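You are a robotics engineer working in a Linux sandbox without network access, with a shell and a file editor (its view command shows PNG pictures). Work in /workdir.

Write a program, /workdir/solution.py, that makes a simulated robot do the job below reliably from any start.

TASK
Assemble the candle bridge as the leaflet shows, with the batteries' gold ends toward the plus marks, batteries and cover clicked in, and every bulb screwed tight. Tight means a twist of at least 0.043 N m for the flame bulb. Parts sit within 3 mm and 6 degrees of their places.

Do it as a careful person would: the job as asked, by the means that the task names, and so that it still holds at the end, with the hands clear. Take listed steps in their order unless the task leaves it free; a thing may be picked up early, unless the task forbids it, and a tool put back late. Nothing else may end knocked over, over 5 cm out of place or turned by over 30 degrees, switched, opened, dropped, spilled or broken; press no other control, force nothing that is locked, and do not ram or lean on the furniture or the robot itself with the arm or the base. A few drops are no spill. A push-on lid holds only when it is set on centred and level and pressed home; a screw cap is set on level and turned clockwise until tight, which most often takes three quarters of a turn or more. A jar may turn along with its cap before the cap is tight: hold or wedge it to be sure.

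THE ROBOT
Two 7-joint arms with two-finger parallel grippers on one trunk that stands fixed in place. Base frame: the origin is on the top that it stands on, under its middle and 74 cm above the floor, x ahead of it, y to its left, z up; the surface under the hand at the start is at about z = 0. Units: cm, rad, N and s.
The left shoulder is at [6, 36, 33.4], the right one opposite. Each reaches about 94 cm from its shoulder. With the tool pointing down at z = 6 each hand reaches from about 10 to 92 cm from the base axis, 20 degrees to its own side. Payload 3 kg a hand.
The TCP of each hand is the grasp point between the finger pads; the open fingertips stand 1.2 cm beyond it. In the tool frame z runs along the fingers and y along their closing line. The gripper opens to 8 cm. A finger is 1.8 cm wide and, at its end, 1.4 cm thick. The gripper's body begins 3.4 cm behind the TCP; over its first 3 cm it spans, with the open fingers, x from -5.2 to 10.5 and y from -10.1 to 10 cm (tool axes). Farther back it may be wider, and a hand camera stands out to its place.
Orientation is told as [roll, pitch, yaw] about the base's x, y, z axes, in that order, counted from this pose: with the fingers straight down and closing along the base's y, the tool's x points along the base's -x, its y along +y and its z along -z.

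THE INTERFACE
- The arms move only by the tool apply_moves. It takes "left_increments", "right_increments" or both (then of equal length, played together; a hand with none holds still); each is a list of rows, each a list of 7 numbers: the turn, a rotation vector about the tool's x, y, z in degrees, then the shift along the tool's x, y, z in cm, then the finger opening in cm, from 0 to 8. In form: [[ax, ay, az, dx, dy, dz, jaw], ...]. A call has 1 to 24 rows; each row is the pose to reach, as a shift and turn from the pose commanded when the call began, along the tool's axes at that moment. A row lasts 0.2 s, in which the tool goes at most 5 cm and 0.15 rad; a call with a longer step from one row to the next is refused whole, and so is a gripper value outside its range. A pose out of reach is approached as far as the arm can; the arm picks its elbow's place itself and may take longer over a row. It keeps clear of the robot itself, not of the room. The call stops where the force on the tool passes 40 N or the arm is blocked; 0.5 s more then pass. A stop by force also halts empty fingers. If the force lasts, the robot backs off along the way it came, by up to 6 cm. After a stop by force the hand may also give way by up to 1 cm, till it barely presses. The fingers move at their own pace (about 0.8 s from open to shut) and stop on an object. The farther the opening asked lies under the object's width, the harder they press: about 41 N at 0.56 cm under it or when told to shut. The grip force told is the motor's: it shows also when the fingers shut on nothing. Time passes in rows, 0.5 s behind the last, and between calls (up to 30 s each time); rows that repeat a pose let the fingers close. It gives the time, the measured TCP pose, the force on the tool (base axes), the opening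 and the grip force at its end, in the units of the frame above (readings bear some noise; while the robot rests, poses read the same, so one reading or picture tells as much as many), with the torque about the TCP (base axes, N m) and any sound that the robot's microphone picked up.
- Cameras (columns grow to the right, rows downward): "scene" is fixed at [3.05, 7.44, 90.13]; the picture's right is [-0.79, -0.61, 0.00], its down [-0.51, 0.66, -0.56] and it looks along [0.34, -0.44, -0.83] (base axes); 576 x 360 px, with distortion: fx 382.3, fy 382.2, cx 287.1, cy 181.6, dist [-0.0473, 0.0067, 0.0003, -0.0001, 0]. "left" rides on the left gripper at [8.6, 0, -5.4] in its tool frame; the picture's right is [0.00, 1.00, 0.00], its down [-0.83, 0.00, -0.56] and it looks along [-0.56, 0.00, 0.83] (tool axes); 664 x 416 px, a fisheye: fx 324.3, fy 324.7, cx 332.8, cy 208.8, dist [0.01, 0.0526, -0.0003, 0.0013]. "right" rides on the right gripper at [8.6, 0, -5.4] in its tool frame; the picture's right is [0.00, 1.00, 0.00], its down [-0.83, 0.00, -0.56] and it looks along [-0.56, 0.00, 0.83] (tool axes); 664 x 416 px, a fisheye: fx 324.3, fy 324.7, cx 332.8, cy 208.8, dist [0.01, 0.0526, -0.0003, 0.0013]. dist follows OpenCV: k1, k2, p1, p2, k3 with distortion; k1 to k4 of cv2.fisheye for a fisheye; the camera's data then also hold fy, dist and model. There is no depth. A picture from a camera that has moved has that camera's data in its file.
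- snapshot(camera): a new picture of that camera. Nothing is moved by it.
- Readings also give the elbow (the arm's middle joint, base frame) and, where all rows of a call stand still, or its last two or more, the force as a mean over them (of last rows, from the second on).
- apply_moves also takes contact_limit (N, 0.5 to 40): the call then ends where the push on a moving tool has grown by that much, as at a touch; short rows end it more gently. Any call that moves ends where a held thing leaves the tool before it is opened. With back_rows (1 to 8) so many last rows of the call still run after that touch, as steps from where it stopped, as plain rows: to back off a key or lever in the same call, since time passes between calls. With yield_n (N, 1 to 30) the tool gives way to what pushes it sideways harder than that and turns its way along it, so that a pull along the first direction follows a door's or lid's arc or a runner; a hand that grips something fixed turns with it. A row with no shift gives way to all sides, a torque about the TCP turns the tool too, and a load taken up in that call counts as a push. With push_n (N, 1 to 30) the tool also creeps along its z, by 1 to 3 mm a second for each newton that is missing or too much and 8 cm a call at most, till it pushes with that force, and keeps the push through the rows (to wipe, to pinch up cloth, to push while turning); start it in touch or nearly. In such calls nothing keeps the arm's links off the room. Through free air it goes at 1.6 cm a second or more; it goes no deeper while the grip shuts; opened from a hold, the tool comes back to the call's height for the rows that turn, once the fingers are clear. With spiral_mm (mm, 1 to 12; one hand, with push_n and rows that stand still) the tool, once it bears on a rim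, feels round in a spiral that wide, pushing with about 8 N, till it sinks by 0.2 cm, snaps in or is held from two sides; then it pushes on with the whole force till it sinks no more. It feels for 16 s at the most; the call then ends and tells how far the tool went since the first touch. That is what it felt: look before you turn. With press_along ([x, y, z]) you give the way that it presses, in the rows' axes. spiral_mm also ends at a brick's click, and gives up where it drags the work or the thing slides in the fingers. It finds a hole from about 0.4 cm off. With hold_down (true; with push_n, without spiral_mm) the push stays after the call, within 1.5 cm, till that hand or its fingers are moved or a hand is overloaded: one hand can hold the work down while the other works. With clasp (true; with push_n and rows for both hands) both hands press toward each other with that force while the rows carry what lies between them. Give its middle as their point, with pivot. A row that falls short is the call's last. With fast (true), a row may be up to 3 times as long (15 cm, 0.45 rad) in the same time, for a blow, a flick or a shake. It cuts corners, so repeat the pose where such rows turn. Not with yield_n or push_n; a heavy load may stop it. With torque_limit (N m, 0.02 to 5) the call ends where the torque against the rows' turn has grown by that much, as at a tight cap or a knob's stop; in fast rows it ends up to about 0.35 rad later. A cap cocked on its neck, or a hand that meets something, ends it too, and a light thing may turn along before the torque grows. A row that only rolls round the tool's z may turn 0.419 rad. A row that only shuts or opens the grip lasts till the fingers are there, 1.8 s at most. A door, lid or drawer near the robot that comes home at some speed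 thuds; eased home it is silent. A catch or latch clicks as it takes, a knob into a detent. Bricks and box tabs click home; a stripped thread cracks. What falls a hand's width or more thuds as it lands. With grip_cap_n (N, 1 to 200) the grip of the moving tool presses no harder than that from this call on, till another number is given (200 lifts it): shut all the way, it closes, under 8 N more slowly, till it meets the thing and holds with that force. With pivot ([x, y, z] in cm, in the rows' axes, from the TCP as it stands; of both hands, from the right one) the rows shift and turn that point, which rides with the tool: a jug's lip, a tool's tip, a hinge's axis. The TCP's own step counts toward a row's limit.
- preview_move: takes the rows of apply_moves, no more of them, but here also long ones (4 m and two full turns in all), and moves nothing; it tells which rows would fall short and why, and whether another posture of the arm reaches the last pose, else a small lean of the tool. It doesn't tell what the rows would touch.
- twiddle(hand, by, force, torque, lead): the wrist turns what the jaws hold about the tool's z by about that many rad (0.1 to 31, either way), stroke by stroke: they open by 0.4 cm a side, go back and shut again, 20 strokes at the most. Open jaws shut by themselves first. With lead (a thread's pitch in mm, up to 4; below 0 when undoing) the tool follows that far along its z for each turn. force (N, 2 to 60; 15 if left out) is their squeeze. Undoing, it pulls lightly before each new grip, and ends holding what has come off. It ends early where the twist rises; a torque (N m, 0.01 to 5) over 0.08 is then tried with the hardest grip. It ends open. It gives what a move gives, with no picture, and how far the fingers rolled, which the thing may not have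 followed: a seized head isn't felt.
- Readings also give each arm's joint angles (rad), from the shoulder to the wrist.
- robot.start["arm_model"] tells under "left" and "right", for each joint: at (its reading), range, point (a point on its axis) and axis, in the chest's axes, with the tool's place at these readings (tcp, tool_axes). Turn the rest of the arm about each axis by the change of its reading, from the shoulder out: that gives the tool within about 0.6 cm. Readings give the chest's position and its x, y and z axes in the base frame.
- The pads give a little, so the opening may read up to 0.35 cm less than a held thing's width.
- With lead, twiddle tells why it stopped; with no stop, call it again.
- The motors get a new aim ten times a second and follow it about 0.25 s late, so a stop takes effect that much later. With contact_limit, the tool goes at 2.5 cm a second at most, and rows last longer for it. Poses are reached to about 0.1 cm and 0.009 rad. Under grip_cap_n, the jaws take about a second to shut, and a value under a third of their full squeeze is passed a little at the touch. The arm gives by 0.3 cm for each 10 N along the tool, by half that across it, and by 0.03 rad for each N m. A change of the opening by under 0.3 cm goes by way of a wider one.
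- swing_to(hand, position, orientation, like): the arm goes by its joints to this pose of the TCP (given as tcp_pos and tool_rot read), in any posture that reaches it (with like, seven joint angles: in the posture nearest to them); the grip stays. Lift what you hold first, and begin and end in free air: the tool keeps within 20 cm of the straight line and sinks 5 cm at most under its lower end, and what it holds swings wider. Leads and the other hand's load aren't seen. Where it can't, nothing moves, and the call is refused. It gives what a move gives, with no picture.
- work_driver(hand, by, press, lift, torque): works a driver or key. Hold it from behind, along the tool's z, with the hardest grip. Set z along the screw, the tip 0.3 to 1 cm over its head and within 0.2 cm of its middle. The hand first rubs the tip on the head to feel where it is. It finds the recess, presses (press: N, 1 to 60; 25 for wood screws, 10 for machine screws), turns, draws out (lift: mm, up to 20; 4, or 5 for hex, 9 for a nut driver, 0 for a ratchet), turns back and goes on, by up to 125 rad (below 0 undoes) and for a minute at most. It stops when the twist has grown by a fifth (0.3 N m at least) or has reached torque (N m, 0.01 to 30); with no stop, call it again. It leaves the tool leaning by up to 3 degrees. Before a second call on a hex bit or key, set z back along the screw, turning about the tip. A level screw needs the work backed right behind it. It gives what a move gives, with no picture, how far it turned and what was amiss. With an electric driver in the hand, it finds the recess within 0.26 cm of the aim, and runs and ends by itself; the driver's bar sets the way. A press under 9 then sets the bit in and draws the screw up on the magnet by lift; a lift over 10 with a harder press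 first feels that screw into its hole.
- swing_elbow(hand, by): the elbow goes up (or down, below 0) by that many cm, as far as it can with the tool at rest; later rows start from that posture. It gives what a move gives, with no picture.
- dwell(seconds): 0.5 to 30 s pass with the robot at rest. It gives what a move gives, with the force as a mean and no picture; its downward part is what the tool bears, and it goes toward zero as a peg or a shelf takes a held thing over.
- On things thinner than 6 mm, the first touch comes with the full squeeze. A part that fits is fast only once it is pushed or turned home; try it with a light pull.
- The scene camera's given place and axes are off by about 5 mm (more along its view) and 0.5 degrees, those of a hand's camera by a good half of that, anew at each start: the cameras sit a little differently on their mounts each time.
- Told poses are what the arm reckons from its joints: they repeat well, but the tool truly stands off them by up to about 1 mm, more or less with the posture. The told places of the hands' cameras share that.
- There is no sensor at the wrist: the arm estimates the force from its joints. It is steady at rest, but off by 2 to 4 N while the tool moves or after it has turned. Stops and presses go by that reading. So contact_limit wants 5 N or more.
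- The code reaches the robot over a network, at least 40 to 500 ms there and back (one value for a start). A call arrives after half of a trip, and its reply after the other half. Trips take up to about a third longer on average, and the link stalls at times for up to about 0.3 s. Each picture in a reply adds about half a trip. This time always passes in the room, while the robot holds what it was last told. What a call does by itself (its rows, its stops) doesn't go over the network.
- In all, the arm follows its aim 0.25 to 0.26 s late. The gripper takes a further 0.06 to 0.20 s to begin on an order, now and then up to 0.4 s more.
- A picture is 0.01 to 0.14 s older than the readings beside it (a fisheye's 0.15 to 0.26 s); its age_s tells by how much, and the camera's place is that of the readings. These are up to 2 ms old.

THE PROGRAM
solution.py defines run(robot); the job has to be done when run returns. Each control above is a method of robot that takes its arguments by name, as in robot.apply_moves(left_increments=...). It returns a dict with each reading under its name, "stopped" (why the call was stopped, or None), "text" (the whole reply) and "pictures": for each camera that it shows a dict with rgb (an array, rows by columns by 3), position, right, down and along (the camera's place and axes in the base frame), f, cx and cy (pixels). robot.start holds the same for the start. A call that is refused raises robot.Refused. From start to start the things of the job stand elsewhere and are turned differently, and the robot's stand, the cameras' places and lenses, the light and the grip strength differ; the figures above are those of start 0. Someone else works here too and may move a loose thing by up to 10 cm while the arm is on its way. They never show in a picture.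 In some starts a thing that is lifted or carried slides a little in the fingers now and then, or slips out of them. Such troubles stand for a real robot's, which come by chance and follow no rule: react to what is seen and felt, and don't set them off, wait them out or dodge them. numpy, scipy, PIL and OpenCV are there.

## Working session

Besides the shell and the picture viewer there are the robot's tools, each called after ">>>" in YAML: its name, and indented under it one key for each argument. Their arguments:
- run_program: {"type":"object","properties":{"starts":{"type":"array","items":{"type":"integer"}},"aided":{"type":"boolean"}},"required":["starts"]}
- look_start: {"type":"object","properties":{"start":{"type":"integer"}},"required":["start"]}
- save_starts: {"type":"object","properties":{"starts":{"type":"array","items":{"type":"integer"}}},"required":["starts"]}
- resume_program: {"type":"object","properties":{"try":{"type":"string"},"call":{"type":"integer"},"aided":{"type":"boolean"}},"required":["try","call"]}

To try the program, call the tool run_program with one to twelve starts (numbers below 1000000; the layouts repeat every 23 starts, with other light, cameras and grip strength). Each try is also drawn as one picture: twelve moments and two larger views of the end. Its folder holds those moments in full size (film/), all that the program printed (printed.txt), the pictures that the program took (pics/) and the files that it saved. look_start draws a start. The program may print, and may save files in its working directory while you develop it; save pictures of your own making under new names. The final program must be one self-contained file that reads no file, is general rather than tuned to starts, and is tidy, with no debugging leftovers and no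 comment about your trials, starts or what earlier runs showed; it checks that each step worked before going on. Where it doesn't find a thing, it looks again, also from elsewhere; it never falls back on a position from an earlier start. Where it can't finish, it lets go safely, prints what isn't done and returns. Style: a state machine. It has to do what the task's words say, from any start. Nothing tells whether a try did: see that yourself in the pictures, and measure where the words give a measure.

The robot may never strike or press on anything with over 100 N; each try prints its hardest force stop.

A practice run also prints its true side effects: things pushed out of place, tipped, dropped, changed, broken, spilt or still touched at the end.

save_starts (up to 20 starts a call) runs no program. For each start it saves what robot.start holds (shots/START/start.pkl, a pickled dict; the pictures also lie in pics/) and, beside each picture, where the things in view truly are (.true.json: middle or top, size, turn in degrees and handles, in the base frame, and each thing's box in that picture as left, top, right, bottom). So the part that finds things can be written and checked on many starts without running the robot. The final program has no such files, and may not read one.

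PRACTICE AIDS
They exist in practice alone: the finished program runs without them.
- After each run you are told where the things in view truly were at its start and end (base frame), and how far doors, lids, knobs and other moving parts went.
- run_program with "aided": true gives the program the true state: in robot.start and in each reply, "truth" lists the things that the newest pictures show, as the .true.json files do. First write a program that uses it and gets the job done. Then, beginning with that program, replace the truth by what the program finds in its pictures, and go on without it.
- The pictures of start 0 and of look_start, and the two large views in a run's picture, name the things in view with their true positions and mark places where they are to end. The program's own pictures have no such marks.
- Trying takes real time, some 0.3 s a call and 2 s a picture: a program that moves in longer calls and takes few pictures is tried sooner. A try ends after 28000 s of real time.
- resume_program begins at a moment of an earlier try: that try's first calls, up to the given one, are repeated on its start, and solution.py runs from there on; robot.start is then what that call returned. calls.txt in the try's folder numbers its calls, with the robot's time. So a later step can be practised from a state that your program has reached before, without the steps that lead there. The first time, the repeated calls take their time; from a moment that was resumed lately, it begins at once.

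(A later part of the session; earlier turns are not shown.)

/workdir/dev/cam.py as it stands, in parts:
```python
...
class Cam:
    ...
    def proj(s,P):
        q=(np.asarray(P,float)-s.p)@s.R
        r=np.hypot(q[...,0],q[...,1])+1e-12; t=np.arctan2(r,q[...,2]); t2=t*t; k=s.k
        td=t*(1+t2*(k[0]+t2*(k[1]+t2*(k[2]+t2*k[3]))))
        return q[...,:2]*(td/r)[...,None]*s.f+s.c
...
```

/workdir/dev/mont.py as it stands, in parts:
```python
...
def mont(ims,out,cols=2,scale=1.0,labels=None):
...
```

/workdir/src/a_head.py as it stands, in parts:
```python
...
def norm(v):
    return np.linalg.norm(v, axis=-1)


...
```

```bash
cd /workdir && cat src/a_head.py src/b_kin.py && cat dev/cam.py dev/t3.py dev/mont.py dev/rect.py
```

```text
"""Assembles the candle bridge: batteries, cover, drip rings, sleeves and bulbs, in the leaflet's order.

All lengths are in cm and all places in the base frame, unless a name or a comment says otherwise.
"""
import itertools
from collections import namedtuple

import cv2
import numpy as np
from scipy import ndimage
from scipy.spatial.transform import Rotation

HANDS = ("left", "right")
UP = np.array([0.0, 0.0, 1.0])
TOOL_DOWN = np.diag([-1.0, 1.0, -1.0])


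# ---------------------------------------------------------------- geometry

def vec(*values):
    return np.array(values, float)


def norm(v):
    return np.linalg.norm(v, axis=-1)


def dot(a, b):
    return np.sum(a * b, axis=-1)


def unit(v):
    return v / (norm(v)[..., None] + 1e-12)


def wrap(angle):
    return (angle + np.pi) % (2 * np.pi) - np.pi


def turn(axis, angle):
    """Rotation matrices about one unit axis, for one angle or an array of them."""
    k = np.cross(np.eye(3), axis)
    angle = np.asarray(angle, float)[..., None, None]
    return np.eye(3) + np.sin(angle) * k + (1 - np.cos(angle)) * (k @ k)


def from_rotvec(v):
    return Rotation.from_rotvec(v).as_matrix()


def to_rotvec(R):
    return Rotation.from_matrix(R).as_rotvec()


def tool_axes(yaw, pitch=0.0, roll=0.0):
    """The tool's axes; a pitch below zero leans the hand toward its camera's side."""
    return turn(UP, yaw) @ turn(vec(0, 1, 0), pitch) @ turn(vec(1, 0, 0), roll) @ TOOL_DOWN


class Pose(namedtuple("Pose", "p R")):
    """A place and axes."""

    def apply(self, points):
        return np.asarray(points, float) @ self.R.T + self.p

    def local(self, points):
        return (np.asarray(points, float) - self.p) @ self.R

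    def times(self, other):
        return Pose(self.apply(other.p), self.R @ other.R)

    def inverse(self):
        return Pose(-self.p @ self.R, self.R.T)

    def shifted(self, by):
        return Pose(self.p + by, self.R)

    def raised(self, by):
        return self.shifted(by * UP)

    def at_height(self, z):
        return self.raised(z - self.p[2])

    def nudged(self, step):
        """Shifted by step[:3] and turned about its own origin by step[3:], in the outer axes."""
        return Pose(self.p + step[:3], from_rotvec(step[3:]) @ self.R)

    def toward(self, other, share):
        return Pose(self.p + share * (other.p - self.p), self.R @ from_rotvec(share * to_rotvec(self.R.T @ other.R)))

    def gap(self, other):
        """Distance and angle to another pose."""
        return norm(other.p - self.p), norm(to_rotvec(self.R.T @ other.R))


def level_pose(x, y, z, yaw):
    return Pose(vec(x, y, z), turn(UP, yaw))


def heading(direction):
    return np.arctan2(direction[1], direction[0])


# ---------------------------------------------------------------- arm kinematics

def angle_about(axis, a, b):
    """The turn about an axis that takes the direction of a to that of b."""
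    return np.arctan2(dot(np.cross(a, b), axis), dot(a, b) - dot(a, axis) * dot(b, axis))


def two_turns(first, second, a, b, sign):
    """Angles for which turn(first) @ turn(second) takes a to b; the two axes are at right angles."""
    normal = np.cross(first, second)
    along_first, along_second = dot(b, first), dot(a, second)
    rest = dot(a, a) - along_first ** 2 - along_second ** 2
    middle = (along_first[..., None] * first + along_second[..., None] * second
              + sign * np.sqrt(np.maximum(rest, 0))[..., None] * normal)
    return angle_about(first, middle, b), angle_about(second, a, middle), rest >= 0


def rotate(R, v):
    return np.einsum("...ij,...j->...i", R, v)


class Arm:
    """Forward and inverse kinematics of one arm, from the model that the robot tells."""

    def __init__(self, model, chest):
        self.at = np.array(model["at"])
        self.low, self.high = np.array(model["range"]).T
        self.points = chest.apply(model["point"])
        self.axes = unit(np.array(model["axis"]) @ chest.R.T)
        u, _, vt = np.linalg.svd(chest.R @ np.array(model["tool_axes"]).T)
        self.tool = Pose(chest.apply(model["tcp"]), u @ vt)
        self.shoulder = self.points[0]

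    def joints(self, q):
        """Places and axes of the seven joints, and the tool's place and axes, for postures q."""
        R = np.broadcast_to(np.eye(3), q.shape[:-1] + (3, 3))
        t = np.zeros(q.shape[:-1] + (3,))
        places, axes = [], []
        for i in range(7):
            places.append(rotate(R, self.points[i]) + t)
            axes.append(rotate(R, self.axes[i]))
            R = R @ turn(self.axes[i], q[..., i] - self.at[i])
            t = places[-1] - rotate(R, self.points[i])
        return np.stack(places, -2), np.stack(axes, -2), rotate(R, self.tool.p) + t, R @ self.tool.R

    def postures(self, p, R, last):
        """Postures [4 branches, ..., 7] that give the tool pose (p, R) with the last joint at `last`,
        and by how much each stays inside the joint ranges (below zero where it does not exist)."""
        w, c, shoulder, wrist = self.axes, self.points, self.shoulder, self.points[4]
        whole = R @ self.tool.R.T
        forearm = whole @ turn(w[6], self.at[6] - last)
        reach = p + rotate(whole, c[6] - self.tool.p) + rotate(forearm, wrist - c[6]) - shoulder
        a, b = wrist - c[3], shoulder - c[3]
        cosine = (a @ a + b @ b - dot(reach, reach)) / (2 * norm(a) * norm(b))
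        folded = angle_about(w[3], a, b)
        d4 = folded - np.sign(folded) * np.arccos(np.clip(cosine, -1, 1))
        back = -rotate(np.swapaxes(forearm, -1, -2), reach)
        bent = rotate(turn(w[3], -d4), b) - a
        found, margins = [], []
        for wrist_sign in (1, -1):
            d5, d6, exists = two_turns(w[4], w[5], back, bent, wrist_sign)
            upper = forearm @ turn(w[5], -d6) @ turn(w[4], -d5) @ turn(w[3], -d4)
            for shoulder_sign in (1, -1):
                d1, d2, _ = two_turns(w[0], w[1], np.broadcast_to(w[2], reach.shape), rotate(upper, w[2]), shoulder_sign)
                d3 = angle_about(w[2], w[1], rotate(turn(w[1], -d2) @ turn(w[0], -d1) @ upper, w[1]))
                q = self.at + np.stack([d1, d2, d3, d4, d5, d6, np.broadcast_to(last - self.at[6], d1.shape)], -1)
                middle = (self.low + self.high) / 2
                q = middle + wrap(q - middle)
                margin = np.minimum(q - self.low, self.high - q).min(-1)
                found.append(q)
                margins.append(np.where(exists & (np.abs(cosine) < 1), margin, -1.0))
        return np.array(found), np.array(margins)
import numpy as np, cv2, json, pickle
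from scipy.spatial.transform import Rotation as Rot
from scipy.optimize import least_squares
class Cam:
    def __init__(s,pic,he=np.zeros(6)):
        s.pic=pic; s.rgb=pic['rgb']
        R=np.array([pic['right'],pic['down'],pic['along']],float).T
        u,_,vt=np.linalg.svd(R); s.R0=u@vt; s.p0=np.array(pic['position'],float)
        s.f=np.array([pic['f'],pic['fy']]); s.c=np.array([pic['cx'],pic['cy']]); s.k=np.array(pic['dist'],float)
        s.set(he)
    def set(s,he):
        s.R=s.R0@Rot.from_rotvec(he[3:]).as_matrix(); s.p=s.p0+s.R0@he[:3]
    def proj(s,P):
        q=(np.asarray(P,float)-s.p)@s.R
        r=np.hypot(q[...,0],q[...,1])+1e-12; t=np.arctan2(r,q[...,2]); t2=t*t; k=s.k
        td=t*(1+t2*(k[0]+t2*(k[1]+t2*(k[2]+t2*k[3]))))
        return q[...,:2]*(td/r)[...,None]*s.f+s.c
    def ray(s,uv):
        m=(np.asarray(uv,float)-s.c)/s.f; td=np.hypot(m[...,0],m[...,1])+1e-12; t=td.copy(); k=s.k
        for _ in range(8):
            t2=t*t
            t=t-(t*(1+t2*(k[0]+t2*(k[1]+t2*(k[2]+t2*k[3]))))-td)/(1+t2*(3*k[0]+t2*(5*k[1]+t2*(7*k[2]+t2*9*k[3]))))
        d=np.concatenate([m*(np.sin(t)/td)[...,None],np.cos(t)[...,None]],-1)
        return d@s.R.T
    def plane(s,uv,z):
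        d=s.ray(uv); return s.p+d*((z-s.p[2])/d[...,2])[...,None]
def tri(cams,uvs):
    A=np.zeros((3,3)); b=np.zeros(3)
    for c,u in zip(cams,uvs):
        d=c.ray(u); M=np.eye(3)-np.outer(d,d); A+=M; b+=M@c.p
    return np.linalg.solve(A,b)
def loadpic(path):
    d=json.load(open(path.replace('.png','.json'))); d['rgb']=cv2.imread(path)[:,:,::-1].copy(); return d
def sift_he(pics):
    cams=[Cam(p) for p in pics]; sift=cv2.SIFT_create(contrastThreshold=.015)
    F=[]
    for c in cams:
        m=np.full(c.rgb.shape[:2],255,np.uint8); m[290:,:230]=0; m[290:,435:]=0; m[380:]=0
        k,d=sift.detectAndCompute(cv2.cvtColor(c.rgb,cv2.COLOR_RGB2GRAY),m); F.append((np.array([q.pt for q in k])-.25,d))
    bf=cv2.BFMatcher(); M=[]
    for i in range(len(cams)):
        for j in range(i):
            if np.linalg.norm(cams[i].p-cams[j].p)<3: continue
            mm=[(a.queryIdx,a.trainIdx) for a,b in bf.knnMatch(F[i][1],F[j][1],k=2) if a.distance<.75*b.distance]
            if mm: mm=np.array(mm); M.append((i,j,F[i][0][mm[:,0]],F[j][0][mm[:,1]]))
    def res(he):
        for c in cams: c.set(he)
        o=[]
        for i,j,a,b in M:
            da,db=cams[i].ray(a),cams[j].ray(b); t=cams[j].p-cams[i].p
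            na,nb=np.cross(t,da),np.cross(t,db)
            o.append(324*np.sum(na*db,1)/np.sqrt((na**2).sum(1)+(nb**2).sum(1)))
        return np.concatenate(o)
    he=np.zeros(6)
    for sc in (3,1,.4):
        r=least_squares(res,he,loss='cauchy',f_scale=sc,x_scale=[.1]*3+[.003]*3); he=r.x
    e=res(he); J=r.jac
    print('n',len(e),'inl',(abs(e)<1).sum(),'med',np.median(abs(e[abs(e)<2])),'he',np.round(he[:3],3),np.round(np.degrees(he[3:]),3),'sd',np.round(np.sqrt(np.diag(np.linalg.inv(J.T@J)))*.35*np.r_[1,1,1,57,57,57],3))
    return he
exec(open('/workdir/src/a_head.py').read()); exec(open('/workdir/src/b_kin.py').read())
import pickle, json, time
def arms(d):
    ch=Pose(np.array(d['chest position']),np.array(d['chest axes']).T)
    return {h:Arm(d['arm_model'][h],ch) for h in HANDS}
def truth(s):
    th={}
    for c in ['scene','left','right']:
        for t in json.load(open(f'/workdir/shots/{s}/pics/000_{c}.true.json'))['things']: th[(t['name'],tuple(t['centre']))]=t
    return list(th.values())
if __name__=='__main__':
    d=pickle.load(open('shots/0/start.pkl','rb')); A=arms(d)
    rng=np.random.default_rng(0)
    for h in HANDS:
        a=A[h]; q=rng.uniform(a.low,a.high,(1000,7)); q[:,3]=rng.uniform(.6,3,1000)
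        P,ax,p,R=a.joints(q); t=time.time(); Q,M=a.postures(p,R,q[:,6]); t=time.time()-t
        e=np.abs(Q-q).max(-1).min(0); print(h,np.percentile(e,[50,90,99]),t)
    yaws=np.radians(np.arange(-180,180,15)); 
    def best(a,p,pitch=0):
        R=np.array([tool_axes(y,pitch) for y in yaws])[:,None]
        l=np.linspace(a.low[6],a.high[6],60)[None,:]
        Q,M=a.postures(np.array(p,float),R,l); return M.max()
    for z in (1.3,5,12,20):
        print('z',z,' '.join('%d:%.2f'%(r,best(A['right'],[6+r,-36,z])) for r in (10,13,16,19,22,25,28,31,34,70,74,77,80,83)))
    for s in range(23):
        T=truth(s); b=[t for t in T if t['name']=='candle bridge'][0]; B=level_pose(*b['centre'][:2],0,np.radians(b['yaw']))
        pts=[B.apply([x,3.5,z]) for x,z in zip((-12,-6,0,6,12),(10.4,12.6,14.8,12.6,10.4))]+[B.apply([0,-3.5,4])]
        print(s,'L',[int(norm(p[:2]-[6,36])) for p in pts],'R',[int(norm(p[:2]-[6,-36])) for p in pts],
          [(t['name'][-4:],int(norm(np.array(t['centre'][:2])-[6,36])),int(norm(np.array(t['centre'][:2])-[6,-36]))) for t in T if t is not b and not any(29<norm(np.array(t['centre'][:2])-[6,y])<76 for y in (36,-36))])
import sys, cv2, numpy as np
def mont(ims,out,cols=2,scale=1.0,labels=None):
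    o=[]
    for i,im in enumerate(ims):
        im=cv2.resize(im,None,fx=scale,fy=scale,interpolation=cv2.INTER_CUBIC) if scale!=1 else im.copy()
        if labels: cv2.putText(im,str(labels[i]),(4,16),0,.55,(0,0,255),2)
        o.append(im)
    H=max(i.shape[0] for i in o); W=max(i.shape[1] for i in o)
    o=[cv2.copyMakeBorder(i,0,H-i.shape[0],0,W-i.shape[1],0) for i in o]
    while len(o)%cols: o.append(np.zeros_like(o[0]))
    cv2.imwrite(out,np.vstack([np.hstack(o[i:i+cols]) for i in range(0,len(o),cols)]))
if __name__=='__main__':
    out,cols,scale=sys.argv[1],int(sys.argv[2]),float(sys.argv[3])
    mont([cv2.imread(f) for f in sys.argv[4:]],out,cols,scale,[f.split('/')[-1] for f in sys.argv[4:]])
import sys; sys.path.insert(0,'/workdir/dev')
from cam import *
from mont import mont
def rect(c,o,ex,ey,xr,yr,ppc=40,grid=1.):
    xs=np.arange(xr[0],xr[1],1/ppc); ys=np.arange(yr[1],yr[0],-1/ppc)
    P=np.array(o,float)+xs[None,:,None]*np.array(ex,float)+ys[:,None,None]*np.array(ey,float)
    uv=c.proj(P).astype(np.float32)
    im=cv2.remap(c.rgb[:,:,::-1],uv[...,0],uv[...,1],cv2.INTER_CUBIC)
    im=(255*(im/255.)**.7).astype(np.uint8)
    if grid:
        for x in np.arange(np.ceil(xr[0]),xr[1],grid):
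            for y in np.arange(np.ceil(yr[0]),yr[1],grid):
                cv2.circle(im,(int(round((x-xr[0])*ppc)),int(round((yr[1]-y)*ppc))),1,(255,255,0),-1)
            cv2.putText(im,'%g'%x,(int((x-xr[0])*ppc)-6,12),0,.35,(255,0,255),1)
        for y in np.arange(np.ceil(yr[0]),yr[1],grid): cv2.putText(im,'%g'%y,(0,int((yr[1]-y)*ppc)+4),0,.35,(255,0,255),1)
    return im
```

```bash
cd /workdir && cat dev/e4.py dev/xlib.py; ls shots/0 shots/0/pics; cat shots/0/pics/*left*.true.json | head -120
```

```text
import pickle,time
def rpy(R): return Rotation.from_matrix(R@TOOL_DOWN).as_euler('xyz').tolist()
def run(robot):
    d=robot.start; ch=Pose(np.array(d['chest position']),np.array(d['chest axes']).T)
    A={h:Arm(d['arm_model'][h],ch) for h in HANDS}
    y0=(d['left_tcp_pos'][1]+d['right_tcp_pos'][1])/2
    log=[]; rest={'left':[0,0,0,2.1,0,1,0],'right':[0,0,0,2.1,0,1,0]}
    def swing(h,p,R):
        a=A[h]; l=np.linspace(a.low[6],a.high[6],200); Q,M=a.postures(np.array(p,float),R,l)
        c=np.where(M>.1,Q[...,2]**2+.5*Q[...,4]**2+.05*Q[...,0]**2,99); i=np.unravel_index(c.argmin(),c.shape)
        try: return robot.swing_to(hand=h,position=list(map(float,p)),orientation=rpy(R),like=Q[i].tolist())
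        except robot.Refused as e: print('refused',h,p,e,c[i])
    park={'left':([32,68,42],tool_axes(.6)),'right':([32,-68,42],tool_axes(-.6))}
    views={'left':[],'right':[]}
    for x,pitch,ys in ((55,.3,(40,14,-14,-40)),(33,.58,(-38,-13,13,38))):
        for y in ys:
            h='left' if y0+y>0 else 'right'
            if y==max(ys) and y0+y>-12: h='left'
            s=A[h].shoulder; yaw=np.clip(heading(vec(x,y0+y)-s[:2]),-.7,.7)
            views[h].append(([x,y0+y,42 if x<40 else 40],tool_axes(yaw,pitch)))
    for h,o in (('left','right'),('right','left')):
        swing(o,*park[o])
        for p,R in views[h]:
            r=swing(h,p,R)
            if r is None: continue
            s=robot.snapshot(camera=h)
            log.append(dict(cam=h,pic=dict(s['pictures'][h]),reply={k:v for k,v in r.items() if k not in('pictures','truth')},truth=s.get('truth')))
    pickle.dump(log,open('log.pkl','wb'))
import numpy as np, time, pickle, os
from scipy.spatial.transform import Rotation as Rot
R0=np.diag([-1.,1,-1])
def rpy2R(r): return Rot.from_euler('xyz',r).as_matrix()@R0
def R2rpy(R): return Rot.from_matrix(R@R0).as_euler('xyz')
def ori(roll=0,pitch=0,yaw=0): return rpy2R(np.radians([roll,pitch,yaw]))
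class X:
    def __init__(s,robot):
        s.r=robot; s.last=robot.start
        s.p={h:np.array(s.last[h+'_tcp_pos'],float) for h in('left','right')}
        s.R={h:rpy2R(s.last[h+'_tool_rot']) for h in('left','right')}
        s.jaw={h:8. for h in('left','right')}
        s.log=[]
    def sync(s,h):
        s.p[h]=np.array(s.last[h+'_tcp_pos'],float); s.R[h]=rpy2R(s.last[h+'_tool_rot'])
    def go(s,h,p=None,R=None,jaw=None,step=3.,hold=0,verbose=False,**kw):
        p0,Ra=s.p[h],s.R[h]
        p=p0 if p is None else np.array(p,float); R=Ra if R is None else R
        if jaw is not None: s.jaw[h]=jaw
        rv=Rot.from_matrix(Ra.T@R).as_rotvec()
        n=max(1,int(np.ceil(np.linalg.norm(p-p0)/step)),int(np.ceil(np.linalg.norm(rv)/.13)))
        ts=[(i+1)/n for i in range(n)]+[1]*hold
        while ts:
            ch,ts=ts[:24],ts[24:]
            pc,Rc=s.p[h],s.R[h]; rows=[]
            for t in ch:
                pt=p0+(p-p0)*t; Rt=Ra@Rot.from_rotvec(rv*t).as_matrix()
                rows.append([*np.degrees(Rot.from_matrix(Rc.T@Rt).as_rotvec()).tolist(),*(Rc.T@(pt-pc)).tolist(),s.jaw[h]])
            t0=time.time()
            s.last=s.r.apply_moves(**{h+'_increments':rows},**kw)
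            s.p[h],s.R[h]=pt,Rt
            L=s.last
            print(f"go {h} n={len(rows)} real={time.time()-t0:.1f} clk={L['clock']} aim={np.round(pt,2)} got={L[h+'_tcp_pos']} rot={L[h+'_tool_rot']} F={L[h+'_contact_force']} T={L[h+'_ft_torque']} op={L[h+'_opening']} g={L[h+'_gripper_force']} stop={L['stopped']}")
            if verbose: print(L['text'], list(L.keys()), list(L.get('pictures',{}).keys()))
            if L['stopped']:
                print('   TEXT',[l for l in L['text'].split('\n') if not l.startswith(('left_','right_','chest','clock'))])
                s.sync(h); break
        return s.last
    def snap(s,cam,tag=''):
        t0=time.time()
        r=s.r.snapshot(camera=cam)
        print('snap',cam,tag,'real %.1f'%(time.time()-t0),r.get('clock'),[k for k in r.keys()] if not s.log else '')
        s.log.append(dict(tag=tag,cam=cam,pic=dict(r['pictures'][cam]),reply={k:v for k,v in r.items() if k!='pictures'}))
        return r
    def save(s):
        pickle.dump(s.log,open('log.pkl','wb'))
shots/0:
pics
start.pkl

shots/0/pics:
000_left.json
000_left.png
000_left.true.json
000_right.json
000_right.png
000_right.true.json
000_scene.json
000_scene.png
000_scene.true.json
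{"time_s": 0.0, "things": [{"name": "candle bridge", "centre": [32.7, -46.1, 7.4], "size": [32.0, 13.0, 14.8], "yaw": -25.0, "tilt": 0, "foot_top_z": [0.0, 14.8], "box": [-66, -172, 137, 104]}, {"name": "drip ring", "centre": [22.4, -18.3, 0.6], "size": [4.0, 4.0, 1.1], "yaw": -45.0, "tilt": 0, "foot_top_z": [0.0, 1.1], "box": [216, -194, 257, -173]}, {"name": "candle sleeve", "centre": [17.8, -24.1, 2.9], "size": [2.2, 2.2, 5.8], "yaw": -177.0, "tilt": 0, "foot_top_z": [0.0, 5.8]}, {"name": "drip ring", "centre": [58.8, -11.9, 0.6], "size": [4.0, 4.0, 1.1], "yaw": -32.0, "tilt": 0, "foot_top_z": [0.0, 1.1], "box": [289, 96, 322, 128]}, {"name": "candle sleeve", "centre": [26.5, -13.4, 1.0], "size": [2.2, 2.2, 5.8], "yaw": -24.0, "tilt": 90, "foot_top_z": [-0.4, 2.5], "box": [249, -190, 316, -142]}, {"name": "drip ring", "centre": [32.1, -15.6, 0.6], "size": [4.0, 4.0, 1.1], "yaw": 96.0, "tilt": 0, "foot_top_z": [0.0, 1.1], "box": [242, -133, 286, -90]}, {"name": "candle sleeve", "centre": [41.8, -30.3, 2.9], "size": [2.2, 2.2, 5.8], "yaw": 148.0, "tilt": 0, "foot_top_z": [0.0, 5.8], "box": [113, -30, 165, 7]}, {"name": "drip ring", "centre": [42.7, -14.8, 0.6], "size": [4.0, 4.0, 1.1], "yaw": 26.0, "tilt": 0, "foot_top_z": [0.0, 1.1], "box": [255, -38, 295, -1]}, {"name": "candle sleeve", "centre": [65.1, -19.2, 1.0], "size": [2.2, 2.2, 5.8], "yaw": -40.0, "tilt": 90, "foot_top_z": [-0.4, 2.5], "box": [231, 139, 276, 178]}, {"name": "drip ring", "centre": [68.4, -14.3, 0.6], "size": [4.0, 4.0, 1.1], "yaw": 75.0, "tilt": 0, "foot_top_z": [0.0, 1.1], "box": [277, 164, 305, 192]}, {"name": "candle sleeve", "centre": [49.0, -13.4, 1.0], "size": [2.2, 2.2, 5.8], "yaw": -96.0, "tilt": 90, "foot_top_z": [-0.4, 2.5], "box": [278, 8, 301, 60]}, {"name": "flame bulb", "centre": [45.3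, -61.9, 2.6], "size": [2.0, 2.0, 5.2], "yaw": 53.0, "tilt": 0, "foot_top_z": [0.0, 5.2], "box": [-40, 49, -7, 75]}, {"name": "flame bulb", "centre": [27.0, -63.0, 2.6], "size": [2.0, 2.0, 5.2], "yaw": 63.0, "tilt": 0, "foot_top_z": [0.0, 5.2]}, {"name": "flame bulb", "centre": [30.2, -89.0, 2.6], "size": [2.0, 2.0, 5.2], "yaw": 119.0, "tilt": 0, "foot_top_z": [0.0, 5.2]}, {"name": "flame bulb", "centre": [50.8, -64.4, 2.6], "size": [2.0, 2.0, 5.2], "yaw": 25.0, "tilt": 0, "foot_top_z": [0.0, 5.2], "box": [-34, 88, -5, 109]}, {"name": "flame bulb", "centre": [36.0, -78.6, 2.6], "size": [2.0, 2.0, 5.2], "yaw": 0.0, "tilt": 0, "foot_top_z": [0.0, 5.2]}]}
```

```bash
cd /workdir && cat > dev/showlog.py <<'E'
import sys,pickle; sys.path.insert(0,'/workdir/dev')
from mont import mont
import glob
def logpath(s): return glob.glob(f'/workdir/runs/00[67]_start{s}/log.pkl')[0]
if __name__=='__main__':
    L=pickle.load(open(logpath(int(sys.argv[1])),'rb'))
    mont([l['pic']['rgb'][:,:,::-1] for l in L],'/workdir/v/a.png',2,1.0,[l['cam']+str([int(v) for v in l['pic']['position']]) for l in L])
E
python3 dev/showlog.py 0
```

```text
(no output)
```

View /workdir/v/a.png

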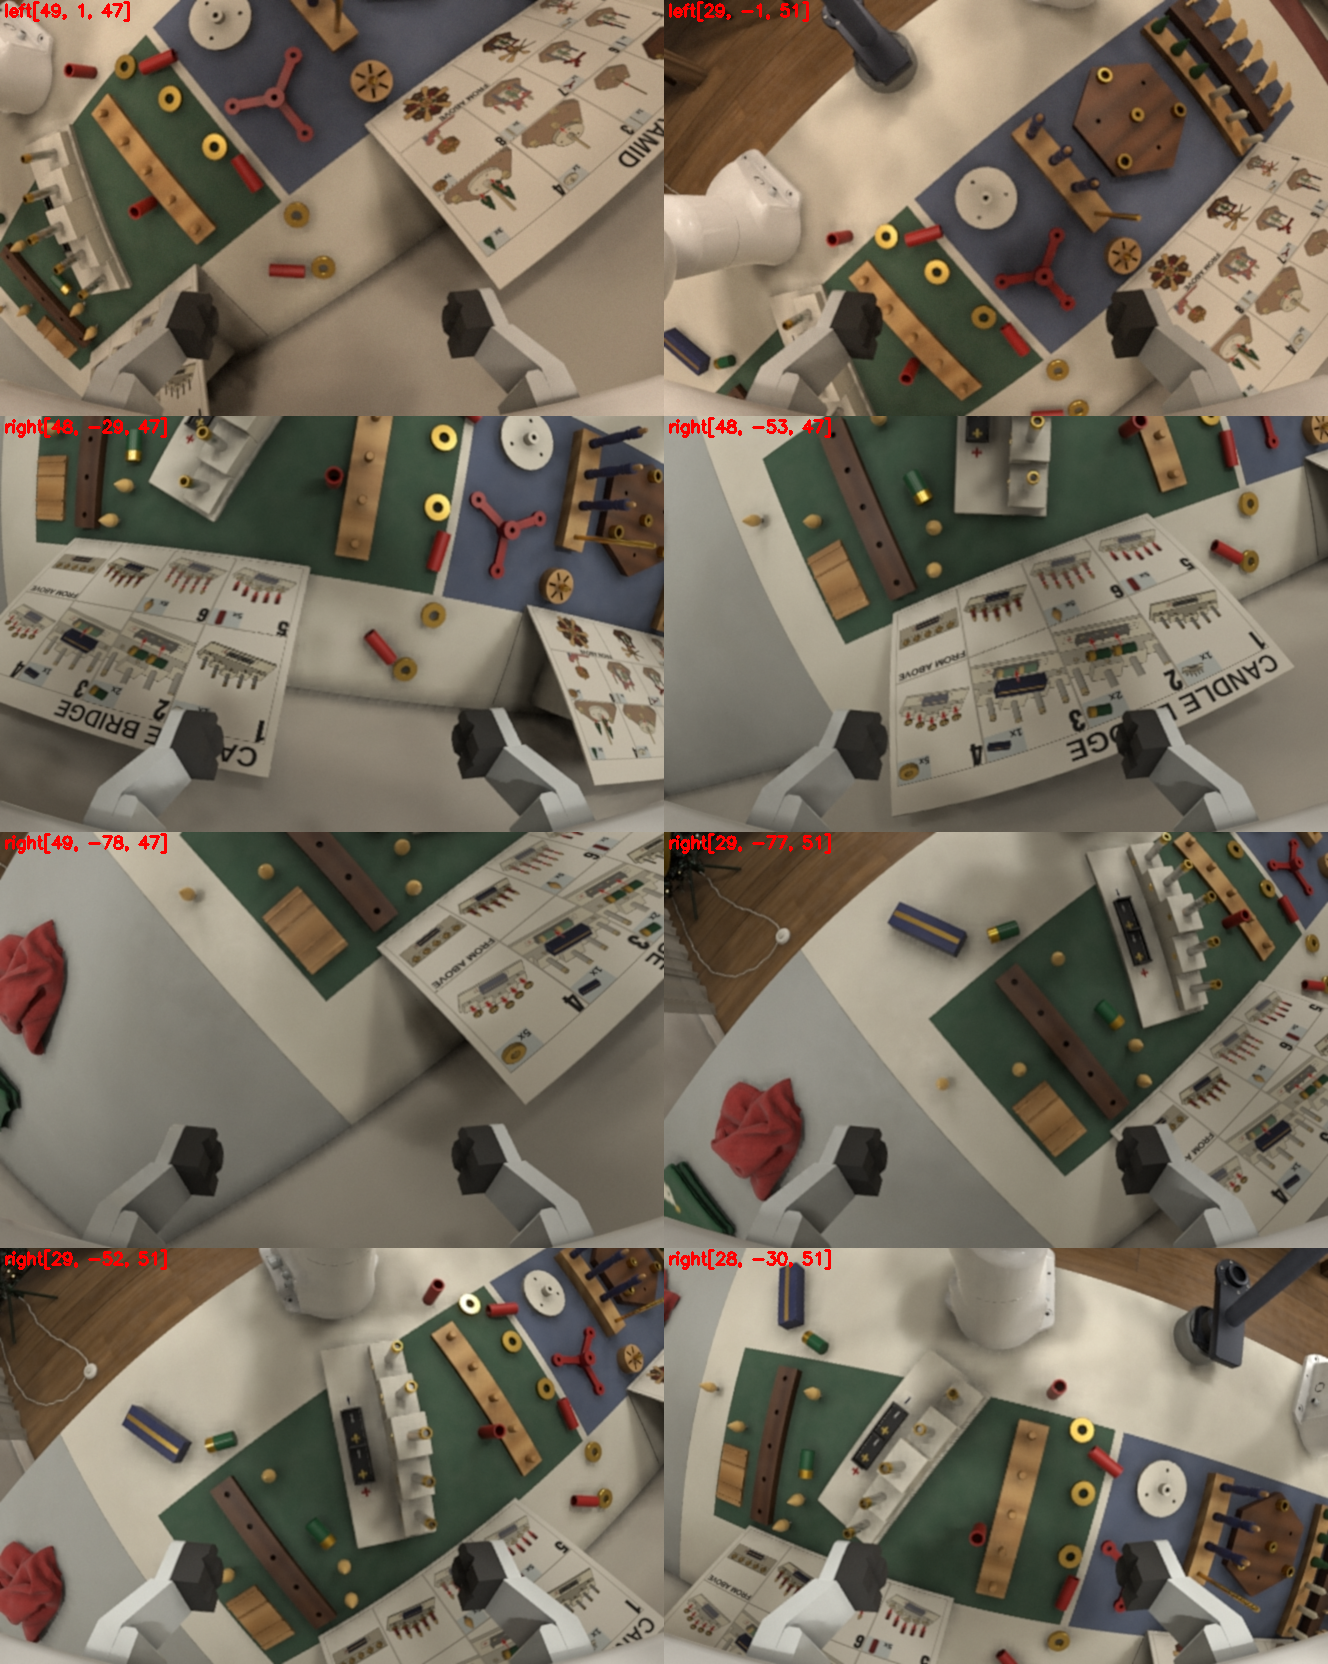

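```bash
cd /workdir && cat > dev/ortho.py <<'E'
import sys,pickle; sys.path.insert(0,'/workdir/dev')
from cam import *
from mont import mont
from showlog import logpath
def ortho(s,ppc=7,z=1.0):
    L=pickle.load(open(logpath(s),'rb')); d=pickle.load(open(f'/workdir/shots/{s}/start.pkl','rb'))
    y0=(d['left_tcp_pos'][1]+d['right_tcp_pos'][1])/2
    xs=np.arange(76,-8,-1/ppc); ys=np.arange(y0+52,y0-52,-1/ppc)
    P=np.stack(np.broadcast_arrays(xs[:,None],ys[None,:],z),-1)
    best=np.full(P.shape[:2],-1.); out=np.zeros(P.shape[:2]+(3,),np.uint8)
    for l in L:
        c=Cam(l['pic']); uv=c.proj(P).astype(np.float32)
        ok=(uv[...,0]>2)&(uv[...,0]<661)&(uv[...,1]>2)&((uv[...,1]<285)|((uv[...,1]<380)&(abs(uv[...,0]-333)<105)))
        v=P-c.p; sc=np.where(ok,-v[...,2]/np.linalg.norm(v,axis=-1),-1)
        im=cv2.remap(c.rgb[:,:,::-1],uv[...,0],uv[...,1],cv2.INTER_CUBIC)
        m=sc>best; out[m]=im[m]; best[m]=sc[m]
    for x in range(0,71,10): cv2.putText(out,str(x),(0,int((76-x)*ppc)+4),0,.4,(255,0,255),1)
    for y in range(-100,101,10): cv2.putText(out,str(y),(int((ys[0]-y)*ppc)-8,10),0,.4,(255,0,255),1)
    return out
if __name__=='__main__':
    S=list(map(int,sys.argv[1:])); mont([ortho(s) for s in S],'/workdir/v/a.png',2,1,S)
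E
python3 dev/ortho.py 1 2 3 6 20 21
```

```text
(no output)
```

View /workdir/v/a.png

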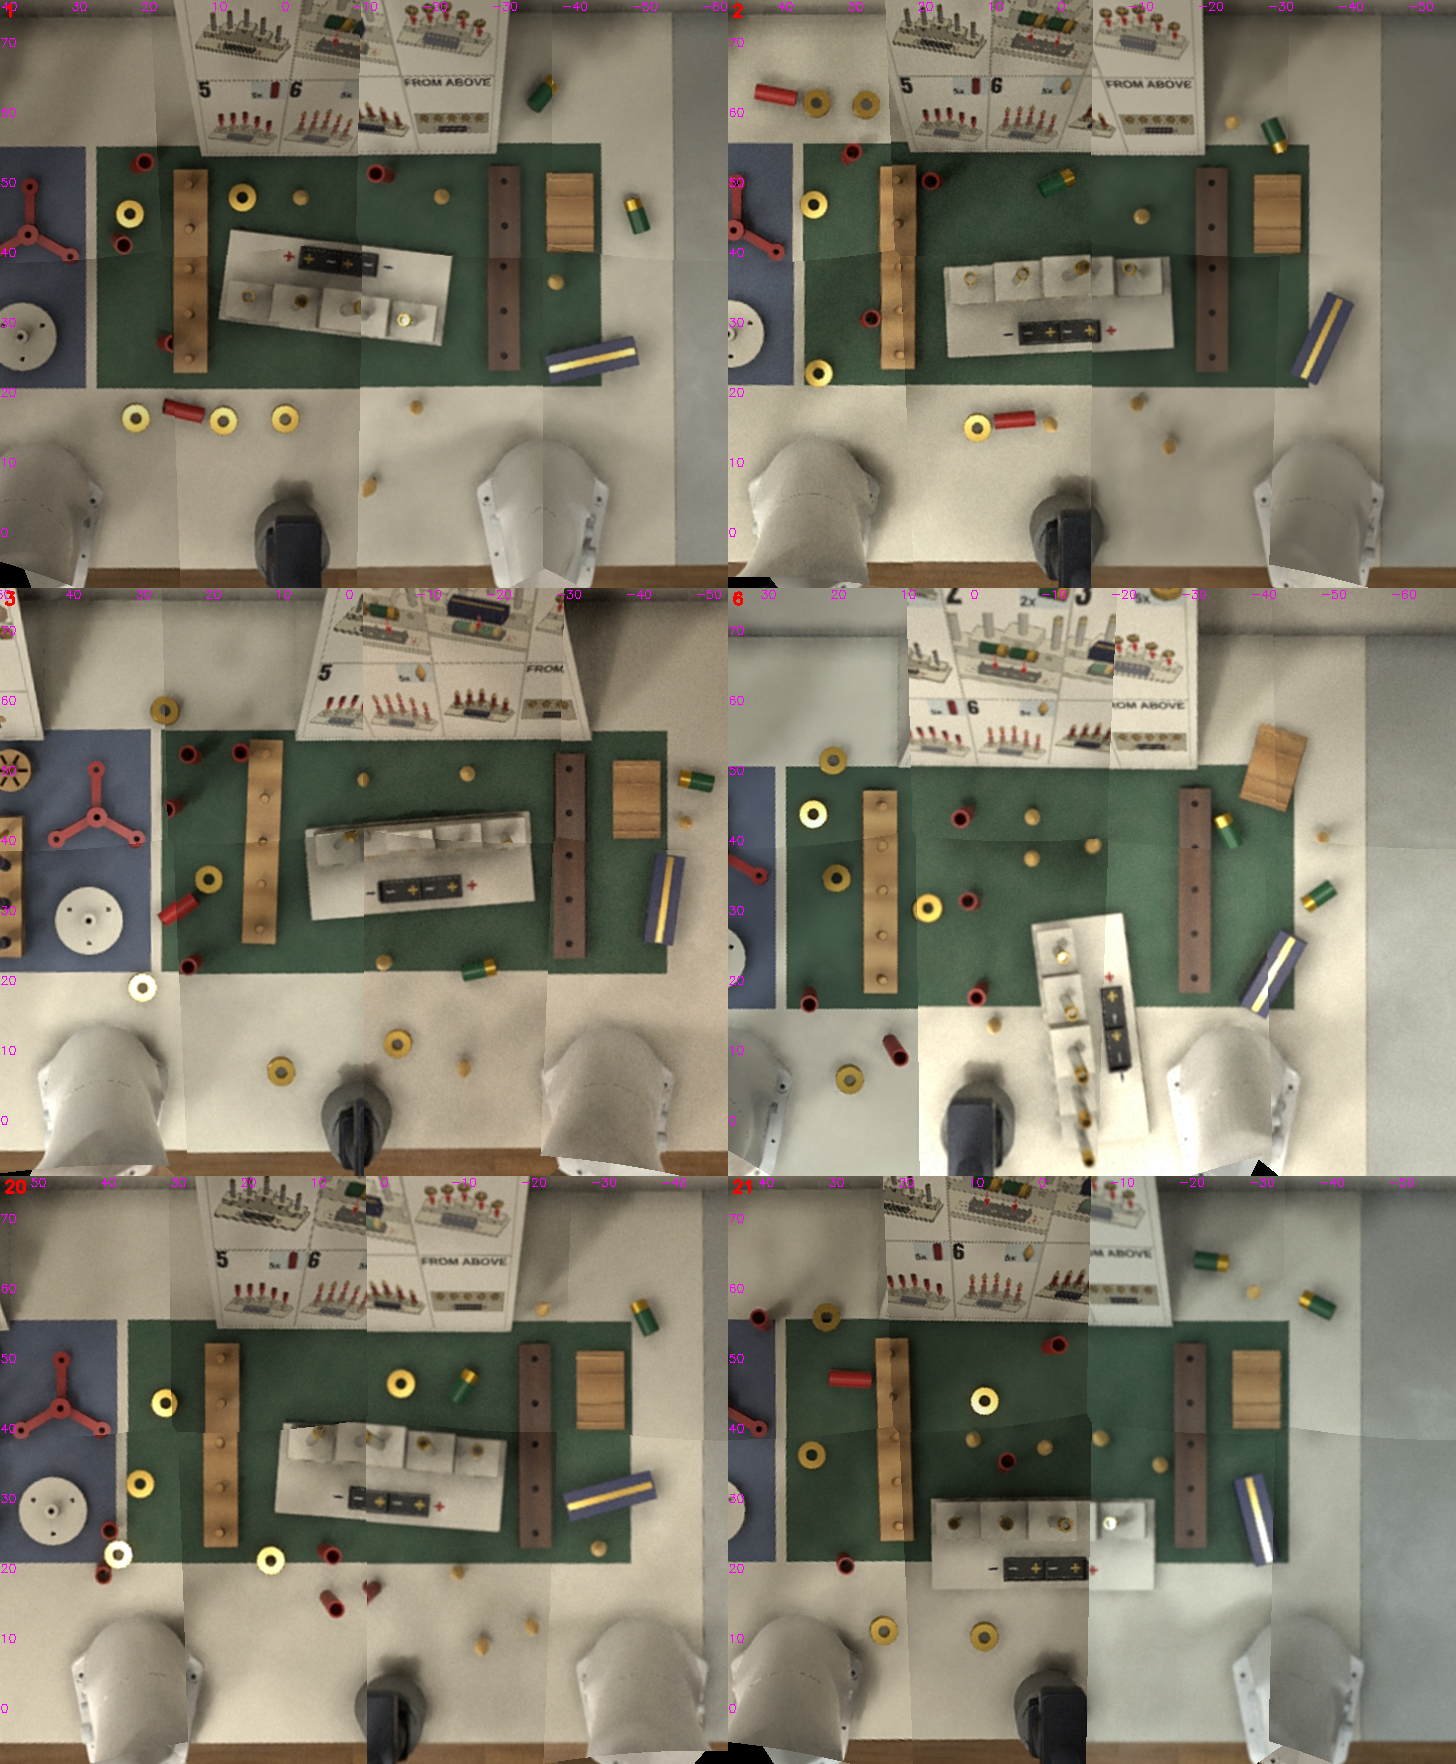

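```bash
cd /workdir && python3 dev/ortho.py 4 5 7 8 9 10 && cp v/a.png v/b.png && python3 dev/ortho.py 11 12 13 14 15 16 && cp v/a.png v/c.png && python3 dev/ortho.py 17 18 19 22
```

```text
(no output)
```

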